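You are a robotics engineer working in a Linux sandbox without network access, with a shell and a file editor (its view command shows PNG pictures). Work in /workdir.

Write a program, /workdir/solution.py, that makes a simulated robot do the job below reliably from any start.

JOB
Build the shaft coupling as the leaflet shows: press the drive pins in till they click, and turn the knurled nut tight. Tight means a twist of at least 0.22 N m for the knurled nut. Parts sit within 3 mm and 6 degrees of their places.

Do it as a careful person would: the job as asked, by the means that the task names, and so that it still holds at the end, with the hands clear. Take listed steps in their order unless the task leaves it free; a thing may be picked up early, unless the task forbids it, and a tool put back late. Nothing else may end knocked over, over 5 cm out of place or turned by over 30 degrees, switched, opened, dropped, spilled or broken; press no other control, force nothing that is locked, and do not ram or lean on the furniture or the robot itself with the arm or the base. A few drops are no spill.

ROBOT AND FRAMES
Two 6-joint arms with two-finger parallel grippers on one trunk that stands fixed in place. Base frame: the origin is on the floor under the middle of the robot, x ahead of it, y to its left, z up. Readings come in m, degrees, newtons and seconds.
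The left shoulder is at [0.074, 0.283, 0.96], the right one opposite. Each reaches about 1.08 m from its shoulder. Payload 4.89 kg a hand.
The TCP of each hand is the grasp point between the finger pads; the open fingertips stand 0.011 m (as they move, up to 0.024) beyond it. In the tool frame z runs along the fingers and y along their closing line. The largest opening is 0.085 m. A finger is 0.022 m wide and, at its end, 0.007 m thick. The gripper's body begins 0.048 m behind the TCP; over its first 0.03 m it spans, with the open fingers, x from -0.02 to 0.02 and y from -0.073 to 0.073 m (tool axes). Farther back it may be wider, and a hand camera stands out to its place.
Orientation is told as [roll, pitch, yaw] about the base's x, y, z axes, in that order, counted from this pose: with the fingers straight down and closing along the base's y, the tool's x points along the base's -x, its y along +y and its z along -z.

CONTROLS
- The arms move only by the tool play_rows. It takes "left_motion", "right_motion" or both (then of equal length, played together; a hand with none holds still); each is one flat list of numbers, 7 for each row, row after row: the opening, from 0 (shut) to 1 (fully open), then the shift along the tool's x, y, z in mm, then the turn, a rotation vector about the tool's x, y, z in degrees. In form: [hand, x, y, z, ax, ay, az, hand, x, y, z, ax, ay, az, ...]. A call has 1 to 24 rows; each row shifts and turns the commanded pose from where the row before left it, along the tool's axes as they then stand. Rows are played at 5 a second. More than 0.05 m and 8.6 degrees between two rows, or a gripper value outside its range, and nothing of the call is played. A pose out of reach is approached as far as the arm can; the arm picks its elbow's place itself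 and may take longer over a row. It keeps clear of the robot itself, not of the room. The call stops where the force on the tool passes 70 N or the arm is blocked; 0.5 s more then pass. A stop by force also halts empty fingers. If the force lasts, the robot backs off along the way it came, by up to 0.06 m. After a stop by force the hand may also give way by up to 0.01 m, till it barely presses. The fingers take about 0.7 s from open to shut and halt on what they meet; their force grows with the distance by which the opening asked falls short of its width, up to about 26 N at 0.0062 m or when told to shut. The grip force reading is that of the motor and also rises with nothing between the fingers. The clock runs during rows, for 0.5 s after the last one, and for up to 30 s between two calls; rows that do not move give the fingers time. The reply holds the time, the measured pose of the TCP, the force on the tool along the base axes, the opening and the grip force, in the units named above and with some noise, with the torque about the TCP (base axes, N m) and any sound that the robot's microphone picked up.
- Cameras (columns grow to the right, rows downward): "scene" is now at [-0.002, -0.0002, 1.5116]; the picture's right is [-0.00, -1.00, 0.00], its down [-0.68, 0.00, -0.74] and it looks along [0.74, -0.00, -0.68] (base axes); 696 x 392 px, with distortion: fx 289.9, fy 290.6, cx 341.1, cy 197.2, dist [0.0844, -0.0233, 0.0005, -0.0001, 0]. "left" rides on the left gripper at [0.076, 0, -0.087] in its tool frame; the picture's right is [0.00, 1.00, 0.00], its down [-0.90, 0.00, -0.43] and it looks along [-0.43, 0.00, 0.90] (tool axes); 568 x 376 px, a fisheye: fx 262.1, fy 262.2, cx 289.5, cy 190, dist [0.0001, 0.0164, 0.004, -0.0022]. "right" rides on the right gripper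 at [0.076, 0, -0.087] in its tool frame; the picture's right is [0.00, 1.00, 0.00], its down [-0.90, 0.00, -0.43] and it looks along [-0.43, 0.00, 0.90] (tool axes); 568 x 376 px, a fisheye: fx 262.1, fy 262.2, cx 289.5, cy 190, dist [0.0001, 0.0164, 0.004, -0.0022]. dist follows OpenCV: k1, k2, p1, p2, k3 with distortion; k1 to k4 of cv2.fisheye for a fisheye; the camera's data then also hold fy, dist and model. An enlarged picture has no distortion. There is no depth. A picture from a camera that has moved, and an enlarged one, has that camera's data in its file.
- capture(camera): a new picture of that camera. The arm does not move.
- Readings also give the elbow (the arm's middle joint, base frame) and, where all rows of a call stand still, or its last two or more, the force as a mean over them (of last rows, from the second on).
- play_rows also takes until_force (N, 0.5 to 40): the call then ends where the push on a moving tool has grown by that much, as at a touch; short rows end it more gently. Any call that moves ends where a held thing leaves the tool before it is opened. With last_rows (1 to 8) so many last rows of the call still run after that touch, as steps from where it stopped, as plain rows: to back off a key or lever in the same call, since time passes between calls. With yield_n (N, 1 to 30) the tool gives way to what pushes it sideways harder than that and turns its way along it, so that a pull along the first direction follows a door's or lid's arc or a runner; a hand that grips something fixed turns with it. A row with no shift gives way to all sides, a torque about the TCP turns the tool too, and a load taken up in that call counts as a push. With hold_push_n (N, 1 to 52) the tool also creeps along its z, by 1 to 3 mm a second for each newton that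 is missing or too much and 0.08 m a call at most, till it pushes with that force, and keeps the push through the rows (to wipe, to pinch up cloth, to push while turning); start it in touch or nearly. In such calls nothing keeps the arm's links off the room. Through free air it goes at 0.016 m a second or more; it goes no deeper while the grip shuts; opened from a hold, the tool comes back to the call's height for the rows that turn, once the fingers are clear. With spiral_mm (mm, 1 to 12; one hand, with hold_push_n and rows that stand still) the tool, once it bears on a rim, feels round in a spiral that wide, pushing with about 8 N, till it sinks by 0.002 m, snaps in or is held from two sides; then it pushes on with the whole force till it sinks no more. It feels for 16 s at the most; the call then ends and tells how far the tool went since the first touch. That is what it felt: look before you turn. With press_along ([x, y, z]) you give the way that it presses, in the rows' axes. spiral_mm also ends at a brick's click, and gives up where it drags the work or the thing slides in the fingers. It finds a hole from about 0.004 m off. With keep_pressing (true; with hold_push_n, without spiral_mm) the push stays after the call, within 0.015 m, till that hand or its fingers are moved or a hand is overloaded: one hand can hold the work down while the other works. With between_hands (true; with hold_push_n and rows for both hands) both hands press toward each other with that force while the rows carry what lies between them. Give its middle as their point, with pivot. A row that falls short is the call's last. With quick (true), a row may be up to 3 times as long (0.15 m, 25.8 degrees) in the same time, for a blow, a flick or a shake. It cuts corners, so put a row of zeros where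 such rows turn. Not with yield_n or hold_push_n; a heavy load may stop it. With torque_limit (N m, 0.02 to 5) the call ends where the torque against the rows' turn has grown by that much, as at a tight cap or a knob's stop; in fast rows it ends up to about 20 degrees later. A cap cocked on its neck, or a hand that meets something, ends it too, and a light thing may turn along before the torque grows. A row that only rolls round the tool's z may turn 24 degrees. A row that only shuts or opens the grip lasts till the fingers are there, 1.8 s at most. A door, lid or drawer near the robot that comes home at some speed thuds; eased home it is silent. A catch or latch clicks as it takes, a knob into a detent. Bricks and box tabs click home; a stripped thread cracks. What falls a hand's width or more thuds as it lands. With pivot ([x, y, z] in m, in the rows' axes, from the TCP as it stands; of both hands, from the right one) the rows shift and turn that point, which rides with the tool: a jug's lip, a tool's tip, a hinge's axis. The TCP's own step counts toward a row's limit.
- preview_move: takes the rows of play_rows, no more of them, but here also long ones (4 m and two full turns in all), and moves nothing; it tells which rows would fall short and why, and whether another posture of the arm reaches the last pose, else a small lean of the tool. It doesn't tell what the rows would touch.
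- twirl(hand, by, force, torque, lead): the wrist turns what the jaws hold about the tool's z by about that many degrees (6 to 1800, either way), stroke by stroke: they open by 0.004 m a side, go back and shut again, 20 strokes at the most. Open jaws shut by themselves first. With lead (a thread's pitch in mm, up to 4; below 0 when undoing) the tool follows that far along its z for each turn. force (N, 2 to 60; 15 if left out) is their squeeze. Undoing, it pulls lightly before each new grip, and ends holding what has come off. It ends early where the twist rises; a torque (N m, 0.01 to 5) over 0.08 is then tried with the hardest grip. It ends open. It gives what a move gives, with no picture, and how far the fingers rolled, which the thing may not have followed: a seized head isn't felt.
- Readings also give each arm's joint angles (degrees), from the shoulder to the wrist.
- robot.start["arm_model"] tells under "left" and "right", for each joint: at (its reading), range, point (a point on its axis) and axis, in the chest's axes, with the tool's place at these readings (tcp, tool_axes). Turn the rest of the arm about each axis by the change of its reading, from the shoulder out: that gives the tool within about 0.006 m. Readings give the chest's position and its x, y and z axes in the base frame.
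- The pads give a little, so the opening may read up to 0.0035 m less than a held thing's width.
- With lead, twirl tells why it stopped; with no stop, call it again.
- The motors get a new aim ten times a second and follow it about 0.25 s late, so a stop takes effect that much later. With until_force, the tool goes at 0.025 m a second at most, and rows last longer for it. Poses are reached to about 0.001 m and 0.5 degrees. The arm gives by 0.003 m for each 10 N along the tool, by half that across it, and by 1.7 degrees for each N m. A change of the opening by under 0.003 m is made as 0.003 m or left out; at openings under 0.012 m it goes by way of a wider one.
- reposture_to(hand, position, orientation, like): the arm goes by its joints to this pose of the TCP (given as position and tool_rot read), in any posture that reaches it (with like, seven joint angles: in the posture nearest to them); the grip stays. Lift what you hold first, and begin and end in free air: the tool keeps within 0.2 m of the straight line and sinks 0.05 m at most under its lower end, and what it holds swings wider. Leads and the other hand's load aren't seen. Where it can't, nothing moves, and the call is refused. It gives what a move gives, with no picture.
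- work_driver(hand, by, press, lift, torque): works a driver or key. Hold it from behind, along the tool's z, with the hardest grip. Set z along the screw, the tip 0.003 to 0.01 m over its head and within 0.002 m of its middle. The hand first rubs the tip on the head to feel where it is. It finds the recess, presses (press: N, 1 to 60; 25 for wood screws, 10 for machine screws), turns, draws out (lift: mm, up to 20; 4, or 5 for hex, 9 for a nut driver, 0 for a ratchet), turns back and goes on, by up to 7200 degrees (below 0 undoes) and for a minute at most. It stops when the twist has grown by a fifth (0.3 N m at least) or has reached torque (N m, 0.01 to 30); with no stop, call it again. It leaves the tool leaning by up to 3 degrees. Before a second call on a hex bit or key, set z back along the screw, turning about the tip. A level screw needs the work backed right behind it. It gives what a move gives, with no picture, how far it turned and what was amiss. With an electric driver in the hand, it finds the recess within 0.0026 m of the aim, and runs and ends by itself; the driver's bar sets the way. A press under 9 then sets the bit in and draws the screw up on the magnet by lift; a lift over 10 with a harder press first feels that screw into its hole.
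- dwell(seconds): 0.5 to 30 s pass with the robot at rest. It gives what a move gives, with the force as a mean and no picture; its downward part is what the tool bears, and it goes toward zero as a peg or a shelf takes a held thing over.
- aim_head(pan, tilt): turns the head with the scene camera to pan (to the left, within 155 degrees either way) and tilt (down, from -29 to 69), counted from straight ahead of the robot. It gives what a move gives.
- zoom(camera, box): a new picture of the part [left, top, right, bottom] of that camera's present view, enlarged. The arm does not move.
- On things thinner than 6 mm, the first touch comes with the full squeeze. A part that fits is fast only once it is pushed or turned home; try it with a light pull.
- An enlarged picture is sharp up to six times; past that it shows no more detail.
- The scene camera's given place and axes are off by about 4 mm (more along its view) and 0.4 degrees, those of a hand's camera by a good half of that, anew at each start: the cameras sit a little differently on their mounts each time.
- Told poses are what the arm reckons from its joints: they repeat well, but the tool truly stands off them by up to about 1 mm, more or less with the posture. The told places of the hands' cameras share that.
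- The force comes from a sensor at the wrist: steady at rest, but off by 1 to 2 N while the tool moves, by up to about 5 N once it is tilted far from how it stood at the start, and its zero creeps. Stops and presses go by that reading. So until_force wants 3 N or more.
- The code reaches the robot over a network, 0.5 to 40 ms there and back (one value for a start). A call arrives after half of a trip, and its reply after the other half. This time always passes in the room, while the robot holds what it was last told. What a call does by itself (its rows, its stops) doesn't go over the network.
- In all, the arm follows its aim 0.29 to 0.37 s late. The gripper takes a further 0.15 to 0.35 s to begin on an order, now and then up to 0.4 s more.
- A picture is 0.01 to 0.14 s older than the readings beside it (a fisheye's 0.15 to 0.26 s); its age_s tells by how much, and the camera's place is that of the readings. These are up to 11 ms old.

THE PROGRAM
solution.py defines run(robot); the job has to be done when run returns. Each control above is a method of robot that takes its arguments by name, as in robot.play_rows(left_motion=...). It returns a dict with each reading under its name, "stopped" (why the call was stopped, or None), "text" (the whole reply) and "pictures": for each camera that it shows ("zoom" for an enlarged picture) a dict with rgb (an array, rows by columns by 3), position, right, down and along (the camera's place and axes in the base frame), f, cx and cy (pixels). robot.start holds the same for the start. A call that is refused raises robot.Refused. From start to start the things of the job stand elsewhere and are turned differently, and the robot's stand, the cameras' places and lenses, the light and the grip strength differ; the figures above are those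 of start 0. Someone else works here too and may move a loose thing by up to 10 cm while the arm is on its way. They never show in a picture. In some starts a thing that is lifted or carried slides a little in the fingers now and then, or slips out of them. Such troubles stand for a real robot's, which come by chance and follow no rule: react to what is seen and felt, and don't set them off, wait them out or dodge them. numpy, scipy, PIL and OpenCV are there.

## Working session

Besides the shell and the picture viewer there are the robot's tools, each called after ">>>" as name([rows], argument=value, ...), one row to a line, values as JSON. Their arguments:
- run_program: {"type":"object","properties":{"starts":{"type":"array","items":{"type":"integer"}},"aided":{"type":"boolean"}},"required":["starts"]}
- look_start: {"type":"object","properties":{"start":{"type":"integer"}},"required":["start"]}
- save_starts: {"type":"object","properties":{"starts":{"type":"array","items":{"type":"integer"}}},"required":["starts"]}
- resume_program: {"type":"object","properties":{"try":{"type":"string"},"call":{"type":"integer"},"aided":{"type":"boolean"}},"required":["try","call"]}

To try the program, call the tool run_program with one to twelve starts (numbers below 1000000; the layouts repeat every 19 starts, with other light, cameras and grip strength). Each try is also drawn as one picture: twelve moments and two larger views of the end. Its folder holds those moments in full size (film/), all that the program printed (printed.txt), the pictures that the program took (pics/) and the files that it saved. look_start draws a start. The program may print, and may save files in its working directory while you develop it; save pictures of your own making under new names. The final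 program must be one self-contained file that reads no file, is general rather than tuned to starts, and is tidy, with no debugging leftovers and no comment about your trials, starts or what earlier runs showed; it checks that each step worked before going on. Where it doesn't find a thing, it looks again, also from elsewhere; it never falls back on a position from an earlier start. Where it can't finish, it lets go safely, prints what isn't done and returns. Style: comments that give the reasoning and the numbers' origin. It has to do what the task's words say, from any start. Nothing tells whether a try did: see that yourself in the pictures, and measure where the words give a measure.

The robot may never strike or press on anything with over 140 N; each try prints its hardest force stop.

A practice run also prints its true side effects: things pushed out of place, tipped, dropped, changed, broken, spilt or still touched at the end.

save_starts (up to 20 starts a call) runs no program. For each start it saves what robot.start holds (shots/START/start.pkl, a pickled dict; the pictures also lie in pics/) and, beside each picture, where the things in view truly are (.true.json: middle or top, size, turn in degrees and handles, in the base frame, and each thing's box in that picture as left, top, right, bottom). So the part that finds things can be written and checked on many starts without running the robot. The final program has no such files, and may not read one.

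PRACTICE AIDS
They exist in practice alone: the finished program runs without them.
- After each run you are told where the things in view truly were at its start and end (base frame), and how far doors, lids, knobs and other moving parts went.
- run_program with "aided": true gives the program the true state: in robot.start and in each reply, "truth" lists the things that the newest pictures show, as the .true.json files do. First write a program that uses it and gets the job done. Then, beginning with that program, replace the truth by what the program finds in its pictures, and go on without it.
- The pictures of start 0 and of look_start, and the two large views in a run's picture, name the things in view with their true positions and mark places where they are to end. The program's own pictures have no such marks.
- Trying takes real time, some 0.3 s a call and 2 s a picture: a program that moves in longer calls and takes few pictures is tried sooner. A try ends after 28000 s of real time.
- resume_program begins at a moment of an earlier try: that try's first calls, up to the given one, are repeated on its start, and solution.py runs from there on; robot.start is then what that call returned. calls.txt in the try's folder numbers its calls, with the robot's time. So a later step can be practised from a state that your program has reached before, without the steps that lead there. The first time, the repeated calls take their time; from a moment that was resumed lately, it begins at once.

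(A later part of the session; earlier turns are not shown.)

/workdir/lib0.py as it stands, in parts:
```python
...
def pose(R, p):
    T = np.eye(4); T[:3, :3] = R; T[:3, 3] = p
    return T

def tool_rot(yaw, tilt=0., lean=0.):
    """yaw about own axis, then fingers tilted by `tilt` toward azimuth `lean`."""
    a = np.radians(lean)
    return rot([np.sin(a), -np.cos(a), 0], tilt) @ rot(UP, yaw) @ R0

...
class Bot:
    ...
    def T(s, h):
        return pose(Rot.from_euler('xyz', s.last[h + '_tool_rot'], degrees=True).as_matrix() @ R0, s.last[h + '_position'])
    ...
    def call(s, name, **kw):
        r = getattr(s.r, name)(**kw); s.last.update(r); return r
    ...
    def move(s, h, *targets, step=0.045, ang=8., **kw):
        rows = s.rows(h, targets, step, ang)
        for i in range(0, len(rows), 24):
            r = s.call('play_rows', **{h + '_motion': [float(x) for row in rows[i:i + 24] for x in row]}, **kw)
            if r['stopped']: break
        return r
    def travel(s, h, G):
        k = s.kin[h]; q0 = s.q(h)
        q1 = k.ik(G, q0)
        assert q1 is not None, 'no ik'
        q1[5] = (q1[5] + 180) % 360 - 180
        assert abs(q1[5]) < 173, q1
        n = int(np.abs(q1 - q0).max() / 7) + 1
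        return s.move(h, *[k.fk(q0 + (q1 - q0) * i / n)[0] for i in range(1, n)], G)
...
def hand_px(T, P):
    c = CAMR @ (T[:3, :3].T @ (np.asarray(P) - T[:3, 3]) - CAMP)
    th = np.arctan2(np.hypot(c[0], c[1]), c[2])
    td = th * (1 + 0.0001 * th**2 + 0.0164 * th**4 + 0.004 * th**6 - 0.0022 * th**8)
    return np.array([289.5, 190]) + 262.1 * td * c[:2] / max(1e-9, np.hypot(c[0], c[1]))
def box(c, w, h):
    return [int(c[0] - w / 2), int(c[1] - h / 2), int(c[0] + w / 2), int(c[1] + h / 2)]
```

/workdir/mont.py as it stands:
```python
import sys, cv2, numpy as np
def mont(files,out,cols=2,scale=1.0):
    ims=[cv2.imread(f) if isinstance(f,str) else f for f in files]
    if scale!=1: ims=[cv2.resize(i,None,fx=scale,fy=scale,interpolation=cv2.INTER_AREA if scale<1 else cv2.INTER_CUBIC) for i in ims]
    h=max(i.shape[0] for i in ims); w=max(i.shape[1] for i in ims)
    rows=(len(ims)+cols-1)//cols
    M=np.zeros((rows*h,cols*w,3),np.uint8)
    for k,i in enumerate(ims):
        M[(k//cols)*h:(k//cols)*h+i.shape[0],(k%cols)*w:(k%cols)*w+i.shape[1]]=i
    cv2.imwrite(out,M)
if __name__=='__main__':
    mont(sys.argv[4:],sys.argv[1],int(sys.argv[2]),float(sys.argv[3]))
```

>>> run_program(starts=[0], aided=true)

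```text
start 0: the program ran to its end; ended at 18 s after 18 calls; force stops 0; side effects: none; picture: runs/003_start0/film.png
truly, at the start (base frame, m): rubber bush middle [0.708, 0.232, 0.751], turned -13.0 degrees; rubber bush middle [0.882, 0.471, 0.751], turned 100.0 degrees; rubber bush middle [0.793, 0.24, 0.751], turned -136.0 degrees; rubber bush middle [0.905, 0.402, 0.751], turned -100.0 degrees; rubber bush middle [0.684, 0.124, 0.751], turned -50.0 degrees; rubber bush middle [0.926, 0.176, 0.751], turned -110.0 degrees; spacer ring middle [0.695, -0.272, 0.745], turned 81.0 degrees; hub flange middle [0.827, -0.13, 0.758], turned 56.0 degrees; collared bush middle [0.912, -0.392, 0.759], turned 72.0 degrees; thick washer middle [0.823, -0.253, 0.744], turned -12.0 degrees; drive pin middle [0.748, 0.258, 0.76], turned 146.0 degrees; drive pin middle [1.0, 0.255, 0.76], turned 68.0 degrees; drive pin middle [0.982, -0.002, 0.76], turned -76.0 degrees; drive pin middle [0.782, 0.191, 0.76], turned -46.0 degrees; drive pin middle [0.976, 0.175, 0.76], turned 54.0 degrees; drive pin middle [0.675, 0.361, 0.76], turned -145.0 degrees
truly, at the end (base frame, m): rubber bush middle [0.708, 0.232, 0.751], turned -13.0 degrees; rubber bush middle [0.882, 0.471, 0.751], turned 100.0 degrees; rubber bush middle [0.793, 0.24, 0.751], turned -136.0 degrees; rubber bush middle [0.905, 0.402, 0.751], turned -100.0 degrees; rubber bush middle [0.684, 0.124, 0.751], turned -50.0 degrees; rubber bush middle [0.926, 0.176, 0.751], turned -110.0 degrees; spacer ring middle [0.695, -0.272, 0.745], turned 81.0 degrees; hub flange middle [0.827, -0.13, 0.758], turned 56.0 degrees; collared bush middle [0.912, -0.392, 0.759], turned 72.0 degrees;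 thick washer middle [0.823, -0.253, 0.744], turned -12.0 degrees; drive pin middle [0.748, 0.258, 0.76], turned 146.0 degrees; drive pin middle [1.0, 0.255, 0.76], turned 68.0 degrees; drive pin middle [0.982, -0.002, 0.76], turned -76.0 degrees; drive pin middle [0.782, 0.191, 0.76], turned -46.0 degrees; drive pin middle [0.976, 0.175, 0.76], turned 54.0 degrees; drive pin middle [0.675, 0.361, 0.76], turned -145.0 degrees
]}, {'name': 'rubber bush', 'centre': [0.926, 0.176, 0.751], 'size': [0.022, 0.022, 0.022], 'yaw': -110.0, 'tilt': 0, 'foot_top_z': [0.74, 0.762]}, {'name': 'spacer ring', 'centre': [0.695, -0.272, 0.745], 'size': [0.038, 0.038, 0.01], 'yaw': 81.0, 'tilt': 0, 'foot_top_z': [0.74, 0.75]}, {'name': 'hub flange', 'centre': [0.827, -0.13, 0.758], 'size': [0.124, 0.124, 0.036], 'yaw': 56.0, 'tilt': 0, 'foot_top_z': [0.74, 0.776]}, {'name': 'collared bush', 'centre': [0.912, -0.392, 0.759], 'size': [0.04, 0.04, 0.038], 'yaw': 72.0, 'tilt': 0, 'foot_top_z': [0.74, 0.778]}, {'name': 'thick washer', 'centre': [0.823, -0.253, 0.744], 'size': [0.036, 0.036, 0.009], 'yaw': -12.0, 'tilt': 0, 'foot_top_z': [0.74, 0.749]}, {'name': 'drive pin', 'centre': [0.748, 0.258, 0.76], 'size': [0.016, 0.016, 0.04], 'yaw': 146.0, 'tilt': 0, 'foot_top_z': [0.74, 0.78]}, {'name': 'drive pin', 'centre': [1.0, 0.255, 0.76], 'size': [0.016, 0.016, 0.04], 'yaw': 68.0, 'tilt': 0, 'foot_top_z': [0.74, 0.78]}, {'name': 'drive pin', 'centre': [0.982, -0.002, 0.76], 'size': [0.016, 0.016, 0.04], 'yaw': -76.0, 'tilt': 0, 'foot_top_z': [0.74, 0.78]}, {'name': 'drive pin', 'centre': [0.782, 0.191, 0.76], 'size': [0.016, 0.016, 0.04], 'yaw': -46.0, 'tilt': 0, 'foot_top_z': [0.74, 0.78]}, {'name': 'drive pin', 'centre': [0.976, 0.175, 0.76], 'size': [0.016, 0.016, 0.04], 'yaw': 54.0, 'tilt':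 0, 'foot_top_z': [0.74, 0.78]}, {'name': 'drive pin', 'centre': [0.675, 0.361, 0.76], 'size': [0.016, 0.016, 0.04], 'yaw': -145.0, 'tilt': 0, 'foot_top_z': [0.74, 0.78]}]
(array([ 0.2, -0.4,  0.9]), array([-0.25,  0.03, -0.1 ])) [ 13.1  48.1  82.4 170.3  78.7 167.1]
clock: 17.7
left_position: [0.8401, 0.0524, 0.8709]
left_tool_rot: [0.3, 41.1, 150.0]
left_force: [-2.6, 1.4, 0.5]
left_mean force: [-2.59, 1.33, 0.42]
left_moment: [-0.14, -0.26, 0.03]
left_gripper_width: 0.0
left_gripper_force: 14.0
left_joint angles: [13.1, 48.1, 0.0, 82.4, 170.3, 78.7, 167.1]
left_elbow: [0.3669, 0.3421, 1.244]
right_position: [0.55, -0.45, 1.0503]
right_tool_rot: [0.1, 0.1, -0.1]
right_force: [-0.3, -0.1, 0.2]
right_mean force: [-0.35, -0.18, 0.03]
right_moment: [0.01, -0.04, 0.02]
right_gripper_width: 0.0853
right_gripper_force: 0.0
right_joint angles: [-19.4, -1.1, 0.0, 104.7, 103.5, 90.0, -19.3]
right_elbow: [0.0538, -0.4109, 1.385]
left joints allow a turn about the tool's z of: [340.0, 0.0]
chest position: [-0.0, -0.0001, 0.9601]
chest axes: [[1.0, 0.0, 0.0], [0.0, 1.0, 0.0], [0.0, 0.0, 1.0]]
head pan, tilt: [-0.1, 42.6]
```

```bash
cd /workdir; grep -v -e "^right_" -e "^chest" -e "^\[{" runs/003_start0/printed.txt | cut -c1-500 | head -70; cat runs/003_start0/calls.txt | cut -c1-200; ls runs/003_start0/pics/*.png;  python3 mont.py tmp/a.png 3 0.8 runs/003_start0/pics/0{0[1-9],1?}*.png
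```

```text
clock: 3.0
left_position: [0.5207, 0.3313, 1.0225]
left_tool_rot: [0.0, -0.1, 0.0]
left_force: [0.1, 0.2, 0.2]
left_moment: [-0.03, 0.02, 0.01]
left_gripper_width: 0.0853
left_gripper_force: 0.0
left_joint angles: [-5.7, -3.2, 0.0, 111.0, 107.8, 90.0, -5.7]
left_elbow: [0.037, 0.411, 1.3841]
right joints allow a turn about the tool's z of: [190.0, -150.0]
head pan, tilt: [-0.1, 42.6]
dict_keys(['stopped', 'text', 'clock', 'left_position', 'left_tool_rot', 'left_force', 'left_moment', 'left_gripper_width', 'left_gripper_force', 'left_joint angles', 'left_elbow', 'right_position', 'right_tool_rot', 'right_force', 'right_moment', 'right_gripper_width', 'right_gripper_force', 'right_joint angles', 'right_elbow', "right joints allow a turn about the tool's z of", 'chest position', 'chest axes', 'head pan, tilt', 'truth', 'pictures']) dict_keys([]) (array([ 0.2, -0.3, -0.1]), arra
(array([-0.5, -0.4, -0.7]), array([0.1, 0. , 0. ]))
(array([-0.1, -0.1,  1.6]), array([ 0. ,  0. , -0.1]))
(array([ 0.2, -0.3,  0.4]), array([ 0. , -0.1,  0. ]))
(array([ 0.2, -0.3,  0.4]), array([ 0. , -0.1,  0. ]))
(array([ 0.2,  0.9, -0.4]), array([ 0. , -0.1,  0. ]))
clock: 9.8
left_position: [0.8402, 0.0539, 0.8696]
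left_tool_rot: [0.0, -0.1, 0.0]
left_force: [-0.1, 0.2, 0.0]
left_moment: [-0.03, -0.02, 0.01]
left_gripper_width: 0.0853
left_gripper_force: 0.0
left_joint angles: [16.2, 59.1, 0.0, 40.6, 99.9, 90.0, 16.2]
left_elbow: [0.408, 0.3111, 1.1781]
left joints allow a turn about the tool's z of: [190.0, -150.0]
head pan, tilt: [-0.1, 42.6]
taken
['rubber bush', 'rubber bush', 'rubber bush', 'rubber bush', 'rubber bush', 'rubber bush', 'spacer ring', 'hub flange', 'collared bush', 'thick washer', 'drive pin', 'drive pin', 'drive pin', 'drive pin', 'drive pin', 'drive pin']
2.09 times; it has an f, cx and cy of its own {'position': array([0.7641, 0.0536, 0.957 ]), 'right': array([1.0e-04, 1.0e+00, 1.5e-03]), 'down': array([ 9.023e-01, -7.000e-04,  4.313e-01]), 'along': array([ 0.4313,  0.0013, -0.9023]), 'f': 546.7, 'cx': 287.9, 'cy': 333.7, 'age_s': 0.204} (568, 568, 3)
(array([ 0.2, -0.4,  0.9]), array([-0.25,  0.03, -0.1 ])) [ 13.1  48.1  82.4 170.3  78.7 167.1]
clock: 17.7
left_position: [0.8401, 0.0524, 0.8709]
left_tool_rot: [0.3, 41.1, 150.0]
left_force: [-2.6, 1.4, 0.5]
left_mean force: [-2.59, 1.33, 0.42]
left_moment: [-0.14, -0.26, 0.03]
left_gripper_width: 0.0
left_gripper_force: 14.0
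left_joint angles: [13.1, 48.1, 0.0, 82.4, 170.3, 78.7, 167.1]
left_elbow: [0.3669, 0.3421, 1.244]
left joints allow a turn about the tool's z of: [340.0, 0.0]
head pan, tilt: [-0.1, 42.6]
1 3.0 s play_rows
2 5.8 s play_rows
3 6.7 s play_rows
4 8.2 s dwell
5 9.0 s play_rows
6 9.8 s play_rows
7 9.8 s capture
8 9.8 s zoom
9 9.8 s zoom
10 10.8 s play_rows
11 15.8 s play_rows
12 15.8 s capture
13 15.8 s zoom
14 15.9 s zoom
15 17.7 s play_rows
16 17.7 s capture
17 17.7 s zoom
18 17.7 s capture
runs/003_start0/pics/000_left.png
runs/003_start0/pics/000_right.png
runs/003_start0/pics/000_scene.png
runs/003_start0/pics/008_left.png
runs/003_start0/pics/009_zoom.png
runs/003_start0/pics/010_zoom.png
runs/003_start0/pics/014_left.png
runs/003_start0/pics/015_zoom.png
runs/003_start0/pics/017_zoom.png
runs/003_start0/pics/019_left.png
runs/003_start0/pics/020_zoom.png
runs/003_start0/pics/021_scene.png
```

View /workdir/tmp/a.png

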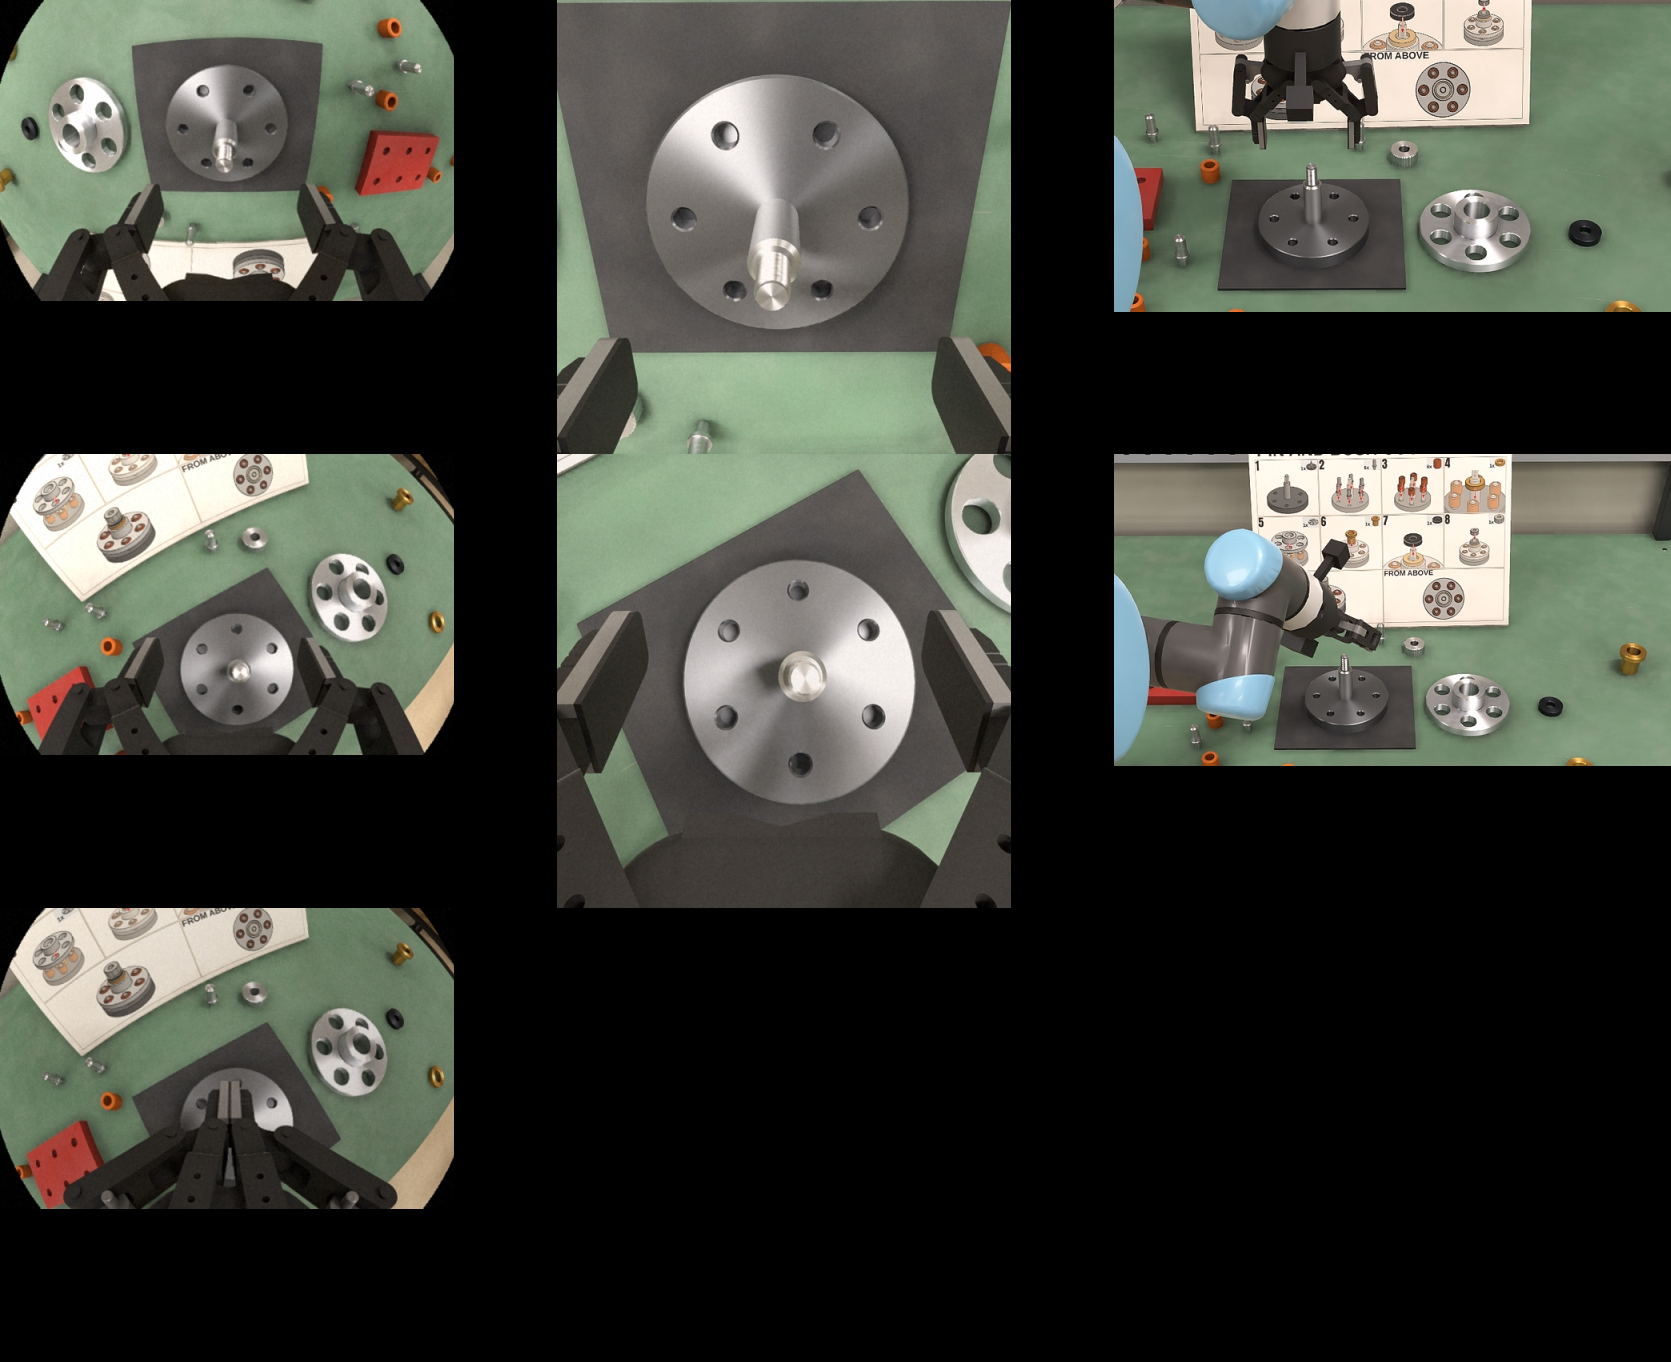

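```bash
cd /workdir; cat lib0.py > solution.py; cat >> solution.py <<'E'
def run(robot):
    b=Bot(robot); log=[]
    def shot(h,P,w,name):
        b.call('dwell',seconds=0.7)
        r=b.call('zoom',camera=h,box=box(hand_px(b.T(h),P),w,w))
        log.append((name,h,b.T(h),r['pictures']['zoom'])); print(name,r['text'])
    base=np.array([0.841,0.053,0.76])
    b.travel('right',pose(tool_rot(0),[0.55,-0.45,1.05]))
    h='left'
    for name,P,w in [('pin',[0.675,0.361,0.76],110),('bush',[0.684,0.124,0.751],90)]:
        P=np.array(P)
        b.travel(h,pose(tool_rot(0),P+[-0.03,0,0.13]))
        b.move(h,pose(tool_rot(0),P+[-0.03,0,0.0])); shot(h,P,w,name)
        b.move(h,pose(tool_rot(0),P+[0.0,0,0.01])); shot(h,P,w,name)
        b.move(h,pose(tool_rot(0),P+[0.0,0,0.06])); 
        b.move(h,pose(tool_rot(0),P+[0.06,0,0.06])); shot(h,P,w,name)
        b.move(h,pose(tool_rot(0),P+[0.06,0,0.15]))
    for yaw,d in [(0,[-0.09,0,0.06]),(0,[0,0,0.11]),(90,[0,-0.09,0.06]),(90,[0,0,0.11]),(-90,[0,0.09,0.06]),(-90,[0,0,0.11]),(160,[0,0,0.11])]:
        b.travel(h,pose(tool_rot(yaw),base+[d[0],d[1],0.14]))
        b.move(h,pose(tool_rot(yaw),base+d)); shot(h,base+[0,0,0.02],190,'base')
        b.move(h,pose(tool_rot(yaw),base+[d[0],d[1],0.14]))
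    b.travel(h,pose(tool_rot(0),[0.55,0.45,1.05]))
    h='right'
    for name,P,w in [('spacer',[0.695,-0.272,0.745],110),('washer',[0.823,-0.253,0.745],110),('collar',[0.912,-0.392,0.759],130),('hub',[0.827,-0.13,0.758],240)]:
        P=np.array(P)
        b.travel(h,pose(tool_rot(0),P+[-0.06,0,0.13]))
        b.move(h,pose(tool_rot(0),P+[-0.06 if name!='hub' else -0.1,0,0.02])); shot(h,P,w,name)
        b.move(h,pose(tool_rot(0),P+[-0.06,0,0.06])); 
        b.move(h,pose(tool_rot(0),P+[0.03,0,0.06])); shot(h,P,w,name)
        b.move(h,pose(tool_rot(0),P+[0.03,0,0.15]))
    P=np.array([0.955,-0.05,0.748])
    b.travel(h,pose(tool_rot(180-20,41,10),P+[-0.02,0,0.15]))
    b.move(h,pose(tool_rot(180-20,41,10),P+[-0.02,0,0.04]));shot(h,P,110,'nut')
    b.move(h,pose(tool_rot(180-20,41,10),P+[-0.02,0,0.15]))
    b.move(h,pose(tool_rot(180-20,70,10),P+[-0.07,0,0.13]));shot(h,P,80,'nut')
    pickle.dump(log,open('geo.pkl','wb'))
E
```

```text
(no output)
```

>>> run_program(starts=[0])

```text
start 0: the program crashed; ended at 31 s after 29 calls; force stops 0; side effects: none; picture: runs/004_start0/film.png
truly, at the start (base frame, m): rubber bush middle [0.708, 0.232, 0.751], turned -13.0 degrees; rubber bush middle [0.882, 0.471, 0.751], turned 100.0 degrees; rubber bush middle [0.793, 0.24, 0.751], turned -136.0 degrees; rubber bush middle [0.905, 0.402, 0.751], turned -100.0 degrees; rubber bush middle [0.684, 0.124, 0.751], turned -50.0 degrees; rubber bush middle [0.926, 0.176, 0.751], turned -110.0 degrees; spacer ring middle [0.695, -0.272, 0.745], turned 81.0 degrees; hub flange middle [0.827, -0.13, 0.758], turned 56.0 degrees; collared bush middle [0.912, -0.392, 0.759], turned 72.0 degrees; thick washer middle [0.823, -0.253, 0.744], turned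 -12.0 degrees; drive pin middle [0.748, 0.258, 0.76], turned 146.0 degrees; drive pin middle [1.0, 0.255, 0.76], turned 68.0 degrees; drive pin middle [0.982, -0.002, 0.76], turned -76.0 degrees; drive pin middle [0.782, 0.191, 0.76], turned -46.0 degrees; drive pin middle [0.976, 0.175, 0.76], turned 54.0 degrees; drive pin middle [0.675, 0.361, 0.76], turned -145.0 degrees
truly, at the end (base frame, m): rubber bush middle [0.708, 0.232, 0.751], turned -13.0 degrees; rubber bush middle [0.882, 0.471, 0.751], turned 100.0 degrees; rubber bush middle [0.793, 0.24, 0.751], turned -136.0 degrees; rubber bush middle [0.905, 0.402, 0.751], turned -100.0 degrees; rubber bush middle [0.684, 0.124, 0.751], turned -50.0 degrees; rubber bush middle [0.926, 0.176, 0.751], turned -110.0 degrees; spacer ring middle [0.695, -0.272, 0.745], turned 81.0 degrees; hub flange middle [0.827, -0.13, 0.758], turned 56.0 degrees; collared bush middle [0.912, -0.392, 0.759], turned 72.0 degrees; thick washer middle [0.823, -0.253, 0.744], turned -12.0 degrees; drive pin middle [0.748, 0.258, 0.76], turned 146.0 degrees; drive pin middle [1.0, 0.255, 0.76], turned 68.0 degrees; drive pin middle [0.982, -0.002, 0.76], turned -76.0 degrees; drive pin middle [0.782, 0.191, 0.76], turned -46.0 degrees; drive pin middle [0.976, 0.175, 0.76], turned 54.0 degrees; drive pin middle [0.675, 0.361, 0.76], turned -145.0 degrees
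pin 4.05 times; it has an f, cx and cy of its own
pin 4.77 times; it has an f, cx and cy of its own
pin 4.43 times; it has an f, cx and cy of its own
bush 5.02 times; it has an f, cx and cy of its own
bush 5.89 times; it has an f, cx and cy of its own
bush 5.48 times; it has an f, cx and cy of its own
Traceback (most recent call last):
  File "solution.py", line 122, in run
    b.move(h,pose(tool_rot(yaw),base+d)); shot(h,base+[0,0,0.02],190,'base')
                                          ~~~~^^^^^^^^^^^^^^^^^^^^^^^^^^^^^^
  File "solution.py", line 107, in shot
    r=b.call('zoom',camera=h,box=box(hand_px(b.T(h),P),w,w))
  File "solution.py", line 60, in call
    r = getattr(s.r, name)(**kw); s.last.update(r); return r
Refused: 410 is not a number from 0 to 376
```

```bash
cd /workdir; python3 - <<'E'
s=open('lib0.py').read()
old="    return [int(c[0] - w / 2), int(c[1] - h / 2), int(c[0] + w / 2), int(c[1] + h / 2)]"
new="    return [max(0,int(c[0] - w / 2)), max(0,int(c[1] - h / 2)), min(568,int(c[0] + w / 2)), min(376,int(c[1] + h / 2))]"
open('lib0.py','w').write(s.replace(old,new))
t=open('solution.py').read().replace(old,new).replace("(0,[-0.09,0,0.06])","(0,[-0.05,0,0.08])").replace("(90,[0,-0.09,0.06])","(90,[0,-0.05,0.08])").replace("(-90,[0,0.09,0.06])","(-90,[0,0.05,0.08])").replace("[-0.06 if name!='hub' else -0.1,0,0.02]","[-0.035 if name!='hub' else -0.05,0,0.03 if name!='hub' else 0.06]")
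open('solution.py','w').write(t)
E
```

```text
(no output)
```

>>> run_program(starts=[0], aided=true)

```text
start 0: the program crashed; ended at 57 s after 56 calls; force stops 0; side effects: none; picture: runs/005_start0/film.png
truly, at the start (base frame, m): rubber bush middle [0.708, 0.232, 0.751], turned -13.0 degrees; rubber bush middle [0.882, 0.471, 0.751], turned 100.0 degrees; rubber bush middle [0.793, 0.24, 0.751], turned -136.0 degrees; rubber bush middle [0.905, 0.402, 0.751], turned -100.0 degrees; rubber bush middle [0.684, 0.124, 0.751], turned -50.0 degrees; rubber bush middle [0.926, 0.176, 0.751], turned -110.0 degrees; spacer ring middle [0.695, -0.272, 0.745], turned 81.0 degrees; hub flange middle [0.827, -0.13, 0.758], turned 56.0 degrees; collared bush middle [0.912, -0.392, 0.759], turned 72.0 degrees; thick washer middle [0.823, -0.253, 0.744], turned -12.0 degrees; drive pin middle [0.748, 0.258, 0.76], turned 146.0 degrees; drive pin middle [1.0, 0.255, 0.76], turned 68.0 degrees; drive pin middle [0.982, -0.002, 0.76], turned -76.0 degrees; drive pin middle [0.782, 0.191, 0.76], turned -46.0 degrees; drive pin middle [0.976, 0.175, 0.76], turned 54.0 degrees; drive pin middle [0.675, 0.361, 0.76], turned -145.0 degrees
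truly, at the end (base frame, m): rubber bush middle [0.708, 0.232, 0.751], turned -13.0 degrees; rubber bush middle [0.882, 0.471, 0.751], turned 100.0 degrees; rubber bush middle [0.793, 0.24, 0.751], turned -136.0 degrees; rubber bush middle [0.905, 0.402, 0.751], turned -100.0 degrees; rubber bush middle [0.684, 0.124, 0.751], turned -50.0 degrees; rubber bush middle [0.926, 0.176, 0.751], turned -110.0 degrees; spacer ring middle [0.695, -0.272, 0.745], turned 81.0 degrees; hub flange middle [0.827, -0.13, 0.758], turned 56.0 degrees; collared bush middle [0.912, -0.392, 0.759], turned 72.0 degrees; thick washer middle [0.823, -0.253, 0.744], turned -12.0 degrees; drive pin middle [0.748, 0.258, 0.76], turned 146.0 degrees; drive pin middle [1.0, 0.255, 0.76], turned 68.0 degrees; drive pin middle [0.982, -0.002, 0.76], turned -76.0 degrees; drive pin middle [0.782, 0.191, 0.76], turned -46.0 degrees; drive pin middle [0.976, 0.175, 0.76], turned 54.0 degrees; drive pin middle [0.675, 0.361, 0.76], turned -145.0 degrees
pin 4.05 times; it has an f, cx and cy of its own
pin 4.77 times; it has an f, cx and cy of its own
pin 4.42 times; it has an f, cx and cy of its own
bush 5.04 times; it has an f, cx and cy of its own
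bush 5.88 times; it has an f, cx and cy of its own
bush 5.49 times; it has an f, cx and cy of its own
base 2.47 times; it has an f, cx and cy of its own
base 2.69 times; it has an f, cx and cy of its own
base 2.48 times; it has an f, cx and cy of its own
base 2.69 times; it has an f, cx and cy of its own
base 2.47 times; it has an f, cx and cy of its own
base 2.69 times; it has an f, cx and cy of its own
Traceback (most recent call last):
  File "solution.py", line 121, in run
    b.travel(h,pose(tool_rot(yaw),base+[d[0],d[1],0.14]))
    ~~~~~~~~^^^^^^^^^^^^^^^^^^^^^^^^^^^^^^^^^^^^^^^^^^^^^
  File "solution.py", line 84, in travel
    assert abs(q1[5]) < 173, q1
           ^^^^^^^^^^^^^^^^
AssertionError: [ 16.22826587  58.54270185  37.29853936  95.83626349  90.00341132
 176.22838172]
```

```bash
cd /workdir; sed -i 's/(160,\[0,0,0.11\])/(-170,[0,0,0.11])/; s/tool_rot(180-20,41,10)/tool_rot(180+0,41,0)/g; s/tool_rot(180-20,70,10)/tool_rot(180,70,0)/' solution.py
python3 - <<'E'
s=open('/workdir/solution.py').read()
s=s.replace("print(name,r['text'])","pickle.dump(log,open('geo.pkl','wb'))")
open('/workdir/solution.py','w').write(s)
E
```

```text
(no output)
```

>>> run_program(starts=[0], aided=true)

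```text
start 0: the program ran to its end; ended at 119 s after 108 calls; force stops 0; side effects: none; picture: runs/006_start0/film.png
truly, at the start (base frame, m): rubber bush middle [0.708, 0.232, 0.751], turned -13.0 degrees; rubber bush middle [0.882, 0.471, 0.751], turned 100.0 degrees; rubber bush middle [0.793, 0.24, 0.751], turned -136.0 degrees; rubber bush middle [0.905, 0.402, 0.751], turned -100.0 degrees; rubber bush middle [0.684, 0.124, 0.751], turned -50.0 degrees; rubber bush middle [0.926, 0.176, 0.751], turned -110.0 degrees; spacer ring middle [0.695, -0.272, 0.745], turned 81.0 degrees; hub flange middle [0.827, -0.13, 0.758], turned 56.0 degrees; collared bush middle [0.912, -0.392, 0.759], turned 72.0 degrees; thick washer middle [0.823, -0.253, 0.744], turned -12.0 degrees; drive pin middle [0.748, 0.258, 0.76], turned 146.0 degrees; drive pin middle [1.0, 0.255, 0.76], turned 68.0 degrees; drive pin middle [0.982, -0.002, 0.76], turned -76.0 degrees; drive pin middle [0.782, 0.191, 0.76], turned -46.0 degrees; drive pin middle [0.976, 0.175, 0.76], turned 54.0 degrees; drive pin middle [0.675, 0.361, 0.76], turned -145.0 degrees
truly, at the end (base frame, m): rubber bush middle [0.708, 0.232, 0.751], turned -13.0 degrees; rubber bush middle [0.882, 0.471, 0.751], turned 100.0 degrees; rubber bush middle [0.793, 0.24, 0.751], turned -136.0 degrees; rubber bush middle [0.905, 0.402, 0.751], turned -100.0 degrees; rubber bush middle [0.684, 0.124, 0.751], turned -50.0 degrees; rubber bush middle [0.926, 0.176, 0.751], turned -110.0 degrees; spacer ring middle [0.695, -0.272, 0.745], turned 81.0 degrees; hub flange middle [0.827, -0.13, 0.758], turned 56.0 degrees; collared bush middle [0.912, -0.392, 0.759], turned 72.0 degrees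; thick washer middle [0.823, -0.253, 0.744], turned -12.0 degrees; drive pin middle [0.748, 0.258, 0.76], turned 146.0 degrees; drive pin middle [1.0, 0.255, 0.76], turned 68.0 degrees; drive pin middle [0.982, -0.002, 0.76], turned -76.0 degrees; drive pin middle [0.782, 0.191, 0.76], turned -46.0 degrees; drive pin middle [0.976, 0.175, 0.76], turned 54.0 degrees; drive pin middle [0.675, 0.361, 0.76], turned -145.0 degrees
```

```bash
cd /workdir; python3 - <<'E'
import pickle
from mont import mont
L=pickle.load(open('runs/006_start0/geo.pkl','rb'))
ims=[l[3]['rgb'][:,:,::-1].copy() for l in L]
print([(i,l[0]) for i,l in enumerate(L)])
mont(ims[:6]+ims[13:],'tmp/a.png',4,0.68); mont(ims[6:13],'tmp/b.png',4,0.68)
E
```

```text
[(0, 'pin'), (1, 'pin'), (2, 'pin'), (3, 'bush'), (4, 'bush'), (5, 'bush'), (6, 'base'), (7, 'base'), (8, 'base'), (9, 'base'), (10, 'base'), (11, 'base'), (12, 'base'), (13, 'spacer'), (14, 'spacer'), (15, 'washer'), (16, 'washer'), (17, 'collar'), (18, 'collar'), (19, 'hub'), (20, 'hub'), (21, 'nut'), (22, 'nut')]
```

View /workdir/tmp/a.png

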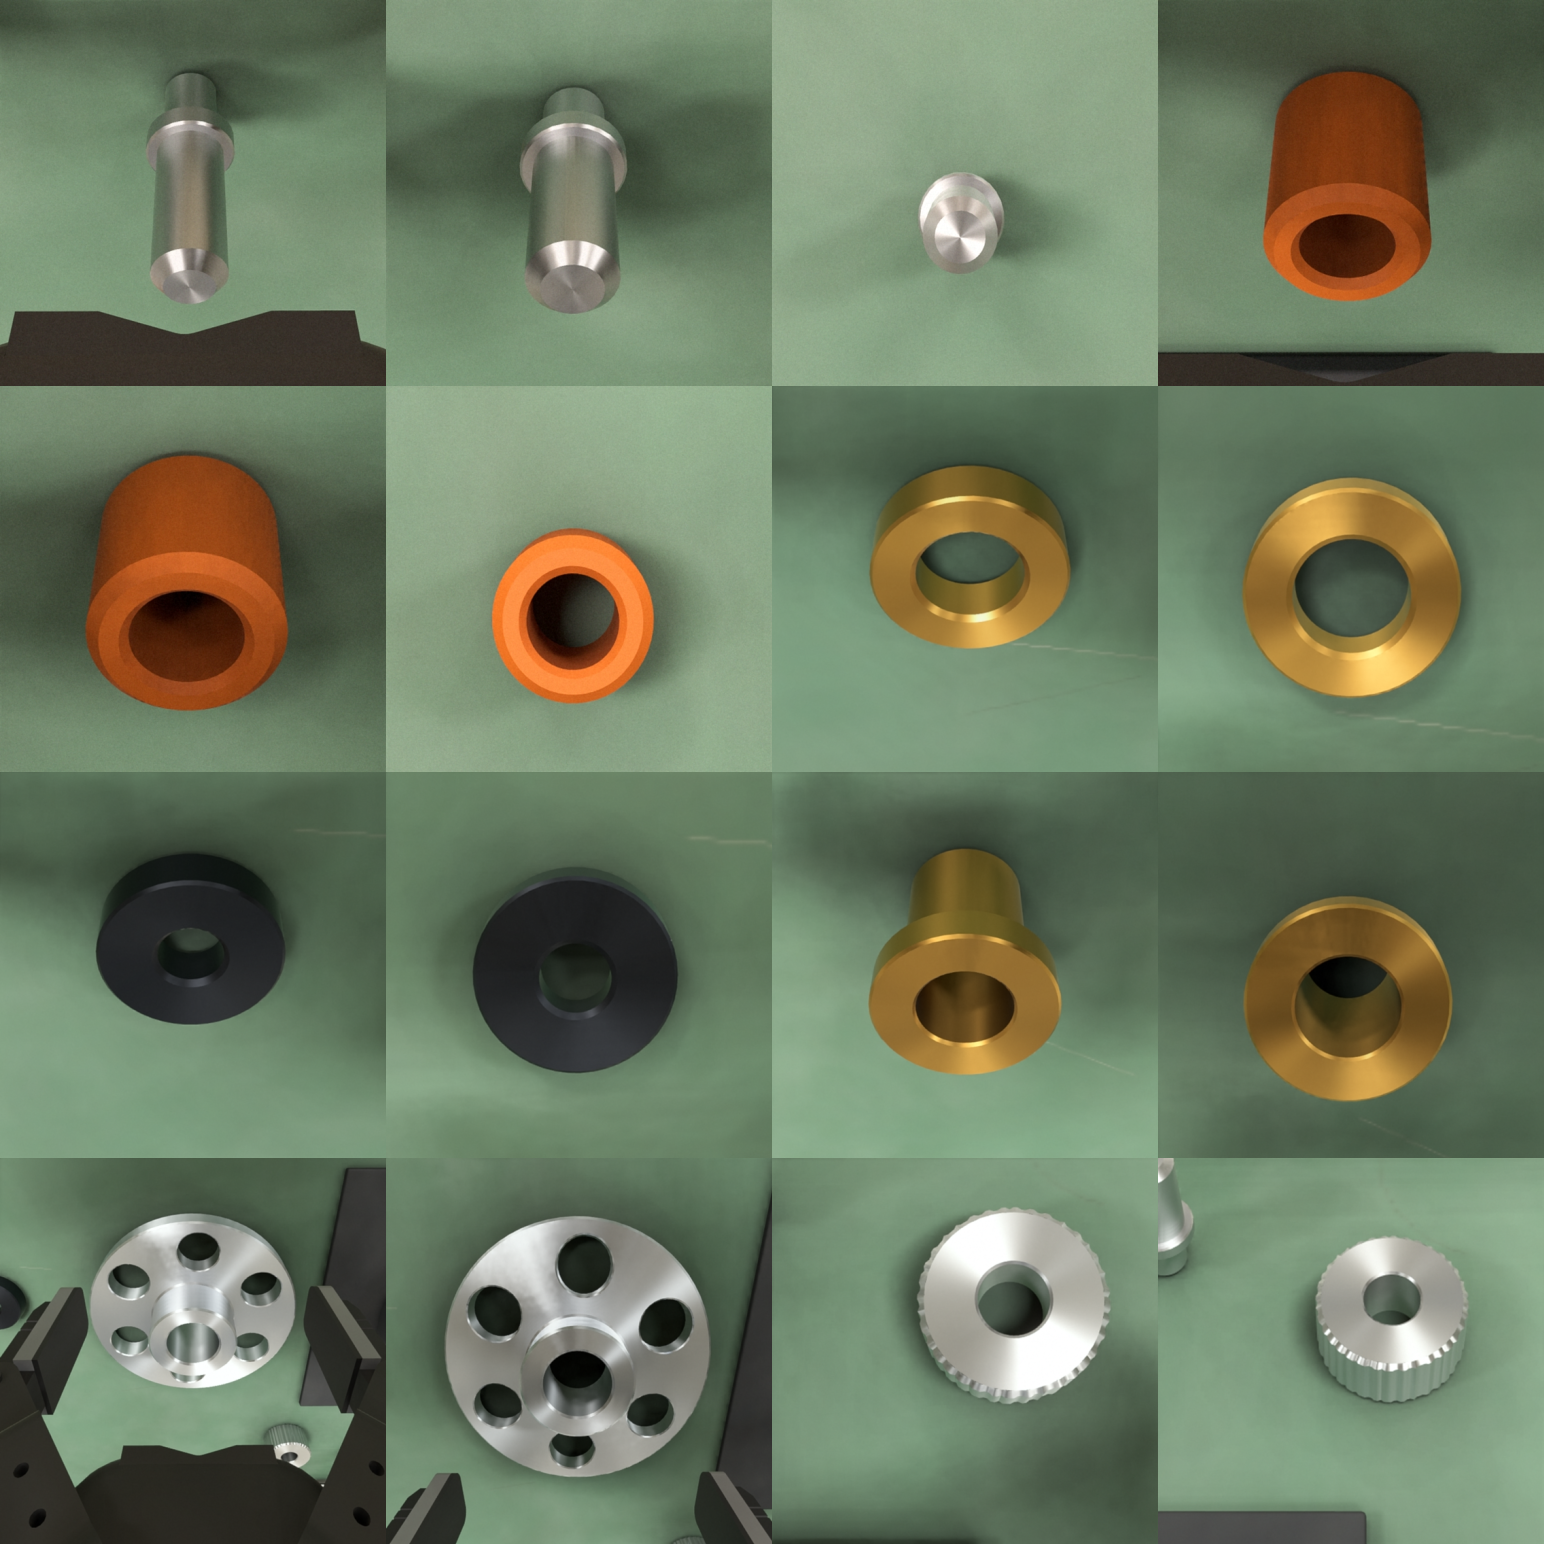

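View /workdir/tmp/b.png

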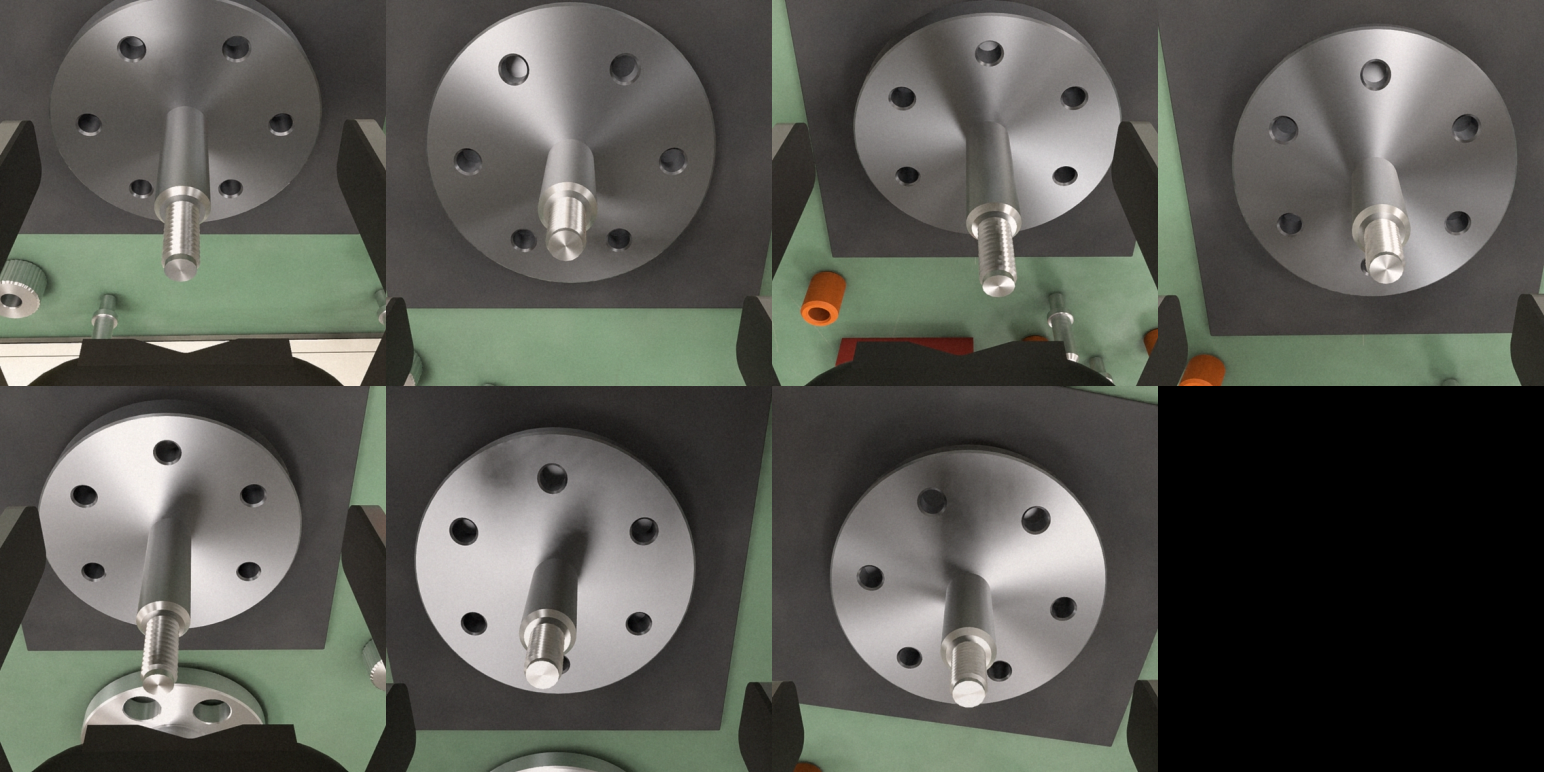

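```bash
cd /workdir; cat > geo.py <<'E'
import pickle, cv2, numpy as np
from scipy.optimize import least_squares
from scipy.spatial.transform import Rotation as Rot
from scipy.ndimage import map_coordinates
from mont import mont
L=pickle.load(open('runs/006_start0/geo.pkl','rb'))
def cam(i,he):
    p=L[i][3]; R=np.array([p['right'],p['down'],p['along']])
    return Rot.from_rotvec(he[3:]*1e-2).as_matrix()@R, p['position']*1000+R.T@he[:3], p
def proj(i,he,P):
    R,c,p=cam(i,he); X=(P-c)@R.T
    return X[...,:2]/X[...,2:]*p['f']+[p['cx'],p['cy']]
def backp(i,he,uv,z):
    R,c,p=cam(i,he); d=np.c_[(np.atleast_2d(uv)-[p['cx'],p['cy']])/p['f'],np.ones(len(np.atleast_2d(uv)))]@R
    return c+d*((z-c[2])/d[:,2:])
def rect(i,he,c,z,half,res):
    g=np.arange(-half,half+1e-6,res); X,Y=np.meshgrid(g,g)
    P=np.stack([c[0]+X,c[1]+Y,np.full_like(X,z)],-1); uv=proj(i,he,P).astype(np.float32)
    return cv2.remap(L[i][3]['rgb'],uv[...,0],uv[...,1],cv2.INTER_CUBIC)
E
python3 - <<'E'
from geo import *
# hand-picked hole centres in montage b (scale .68, tile 386)
pts={6:[(131,48),(236,48),(281,123),(230,188),(141,188),(89,123)],7:[(513,69),(625,68),(673,160),(619,239),(523,239),(468,160)],
8:[(988,53),(1074,97),(1065,175),None,(907,175),(902,97)],9:[(1376,74),(1465,128),(1458,222),None,(1290,223),(1283,129)],
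10:[(167,452),(253,494),(248,571),None,(93,571),(84,495)],11:[(552,478),(644,530),(638,623),None,(473,623),(463,531)],12:[(931,500),(1035,520),(1063,607),(999,670),(909,657),(871,577)]}
tops={6:(180,268),7:(565,244),8:(998,285),9:(1386,269),10:(157,684),11:(543,674),12:(969,694)}
obs=[]
he=np.zeros(6)
for i,v in pts.items():
    k=i-6; off=np.array([k%4*386,k//4*386])
    for q in v:
        if q is None: continue
        uv=(np.array(q)-off+.5)/.68-.5
        P=backp(i,he,uv,760)[0]; a=np.degrees(np.arctan2(P[1]-53,P[0]-841)); obs.append((i,int(round((a-30)/60))%6,uv))
    obs.append((i,-1,(np.array(tops[i])-off+.5)/.68-.5))
def res(x):
    r=[]
    for i,k,uv in obs:
        a=np.radians(x[3]+60*k)
        P=x[:3]+([x[4]*np.cos(a),x[4]*np.sin(a),0] if k>=0 else [0,0,x[5]])
        r+=list(proj(i,x[6:],P)-uv)
    return np.r_[r,x[6:9]/2,x[9:]/.4]
s=least_squares(res,np.r_[841,53,760,30,43,80,np.zeros(6)]); print(s.x.round(2),np.std(s.fun))
np.save('tmp/ba.npy',s.x)
ims=[rect(i,s.x[6:],s.x[:2],s.x[2],66,0.25)[:,:,::-1] for i in (7,10,11)]
mont(ims,'tmp/a.png',3,1)
E
```

```text
[ 8.2993e+02  4.9890e+01  7.6094e+02  3.0100e+01  4.4060e+01  7.5220e+01
  9.3000e-01 -1.5700e+00 -1.2000e+00 -2.2000e-01  5.0000e-02 -1.8000e-01] 0.8515250464858426
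```

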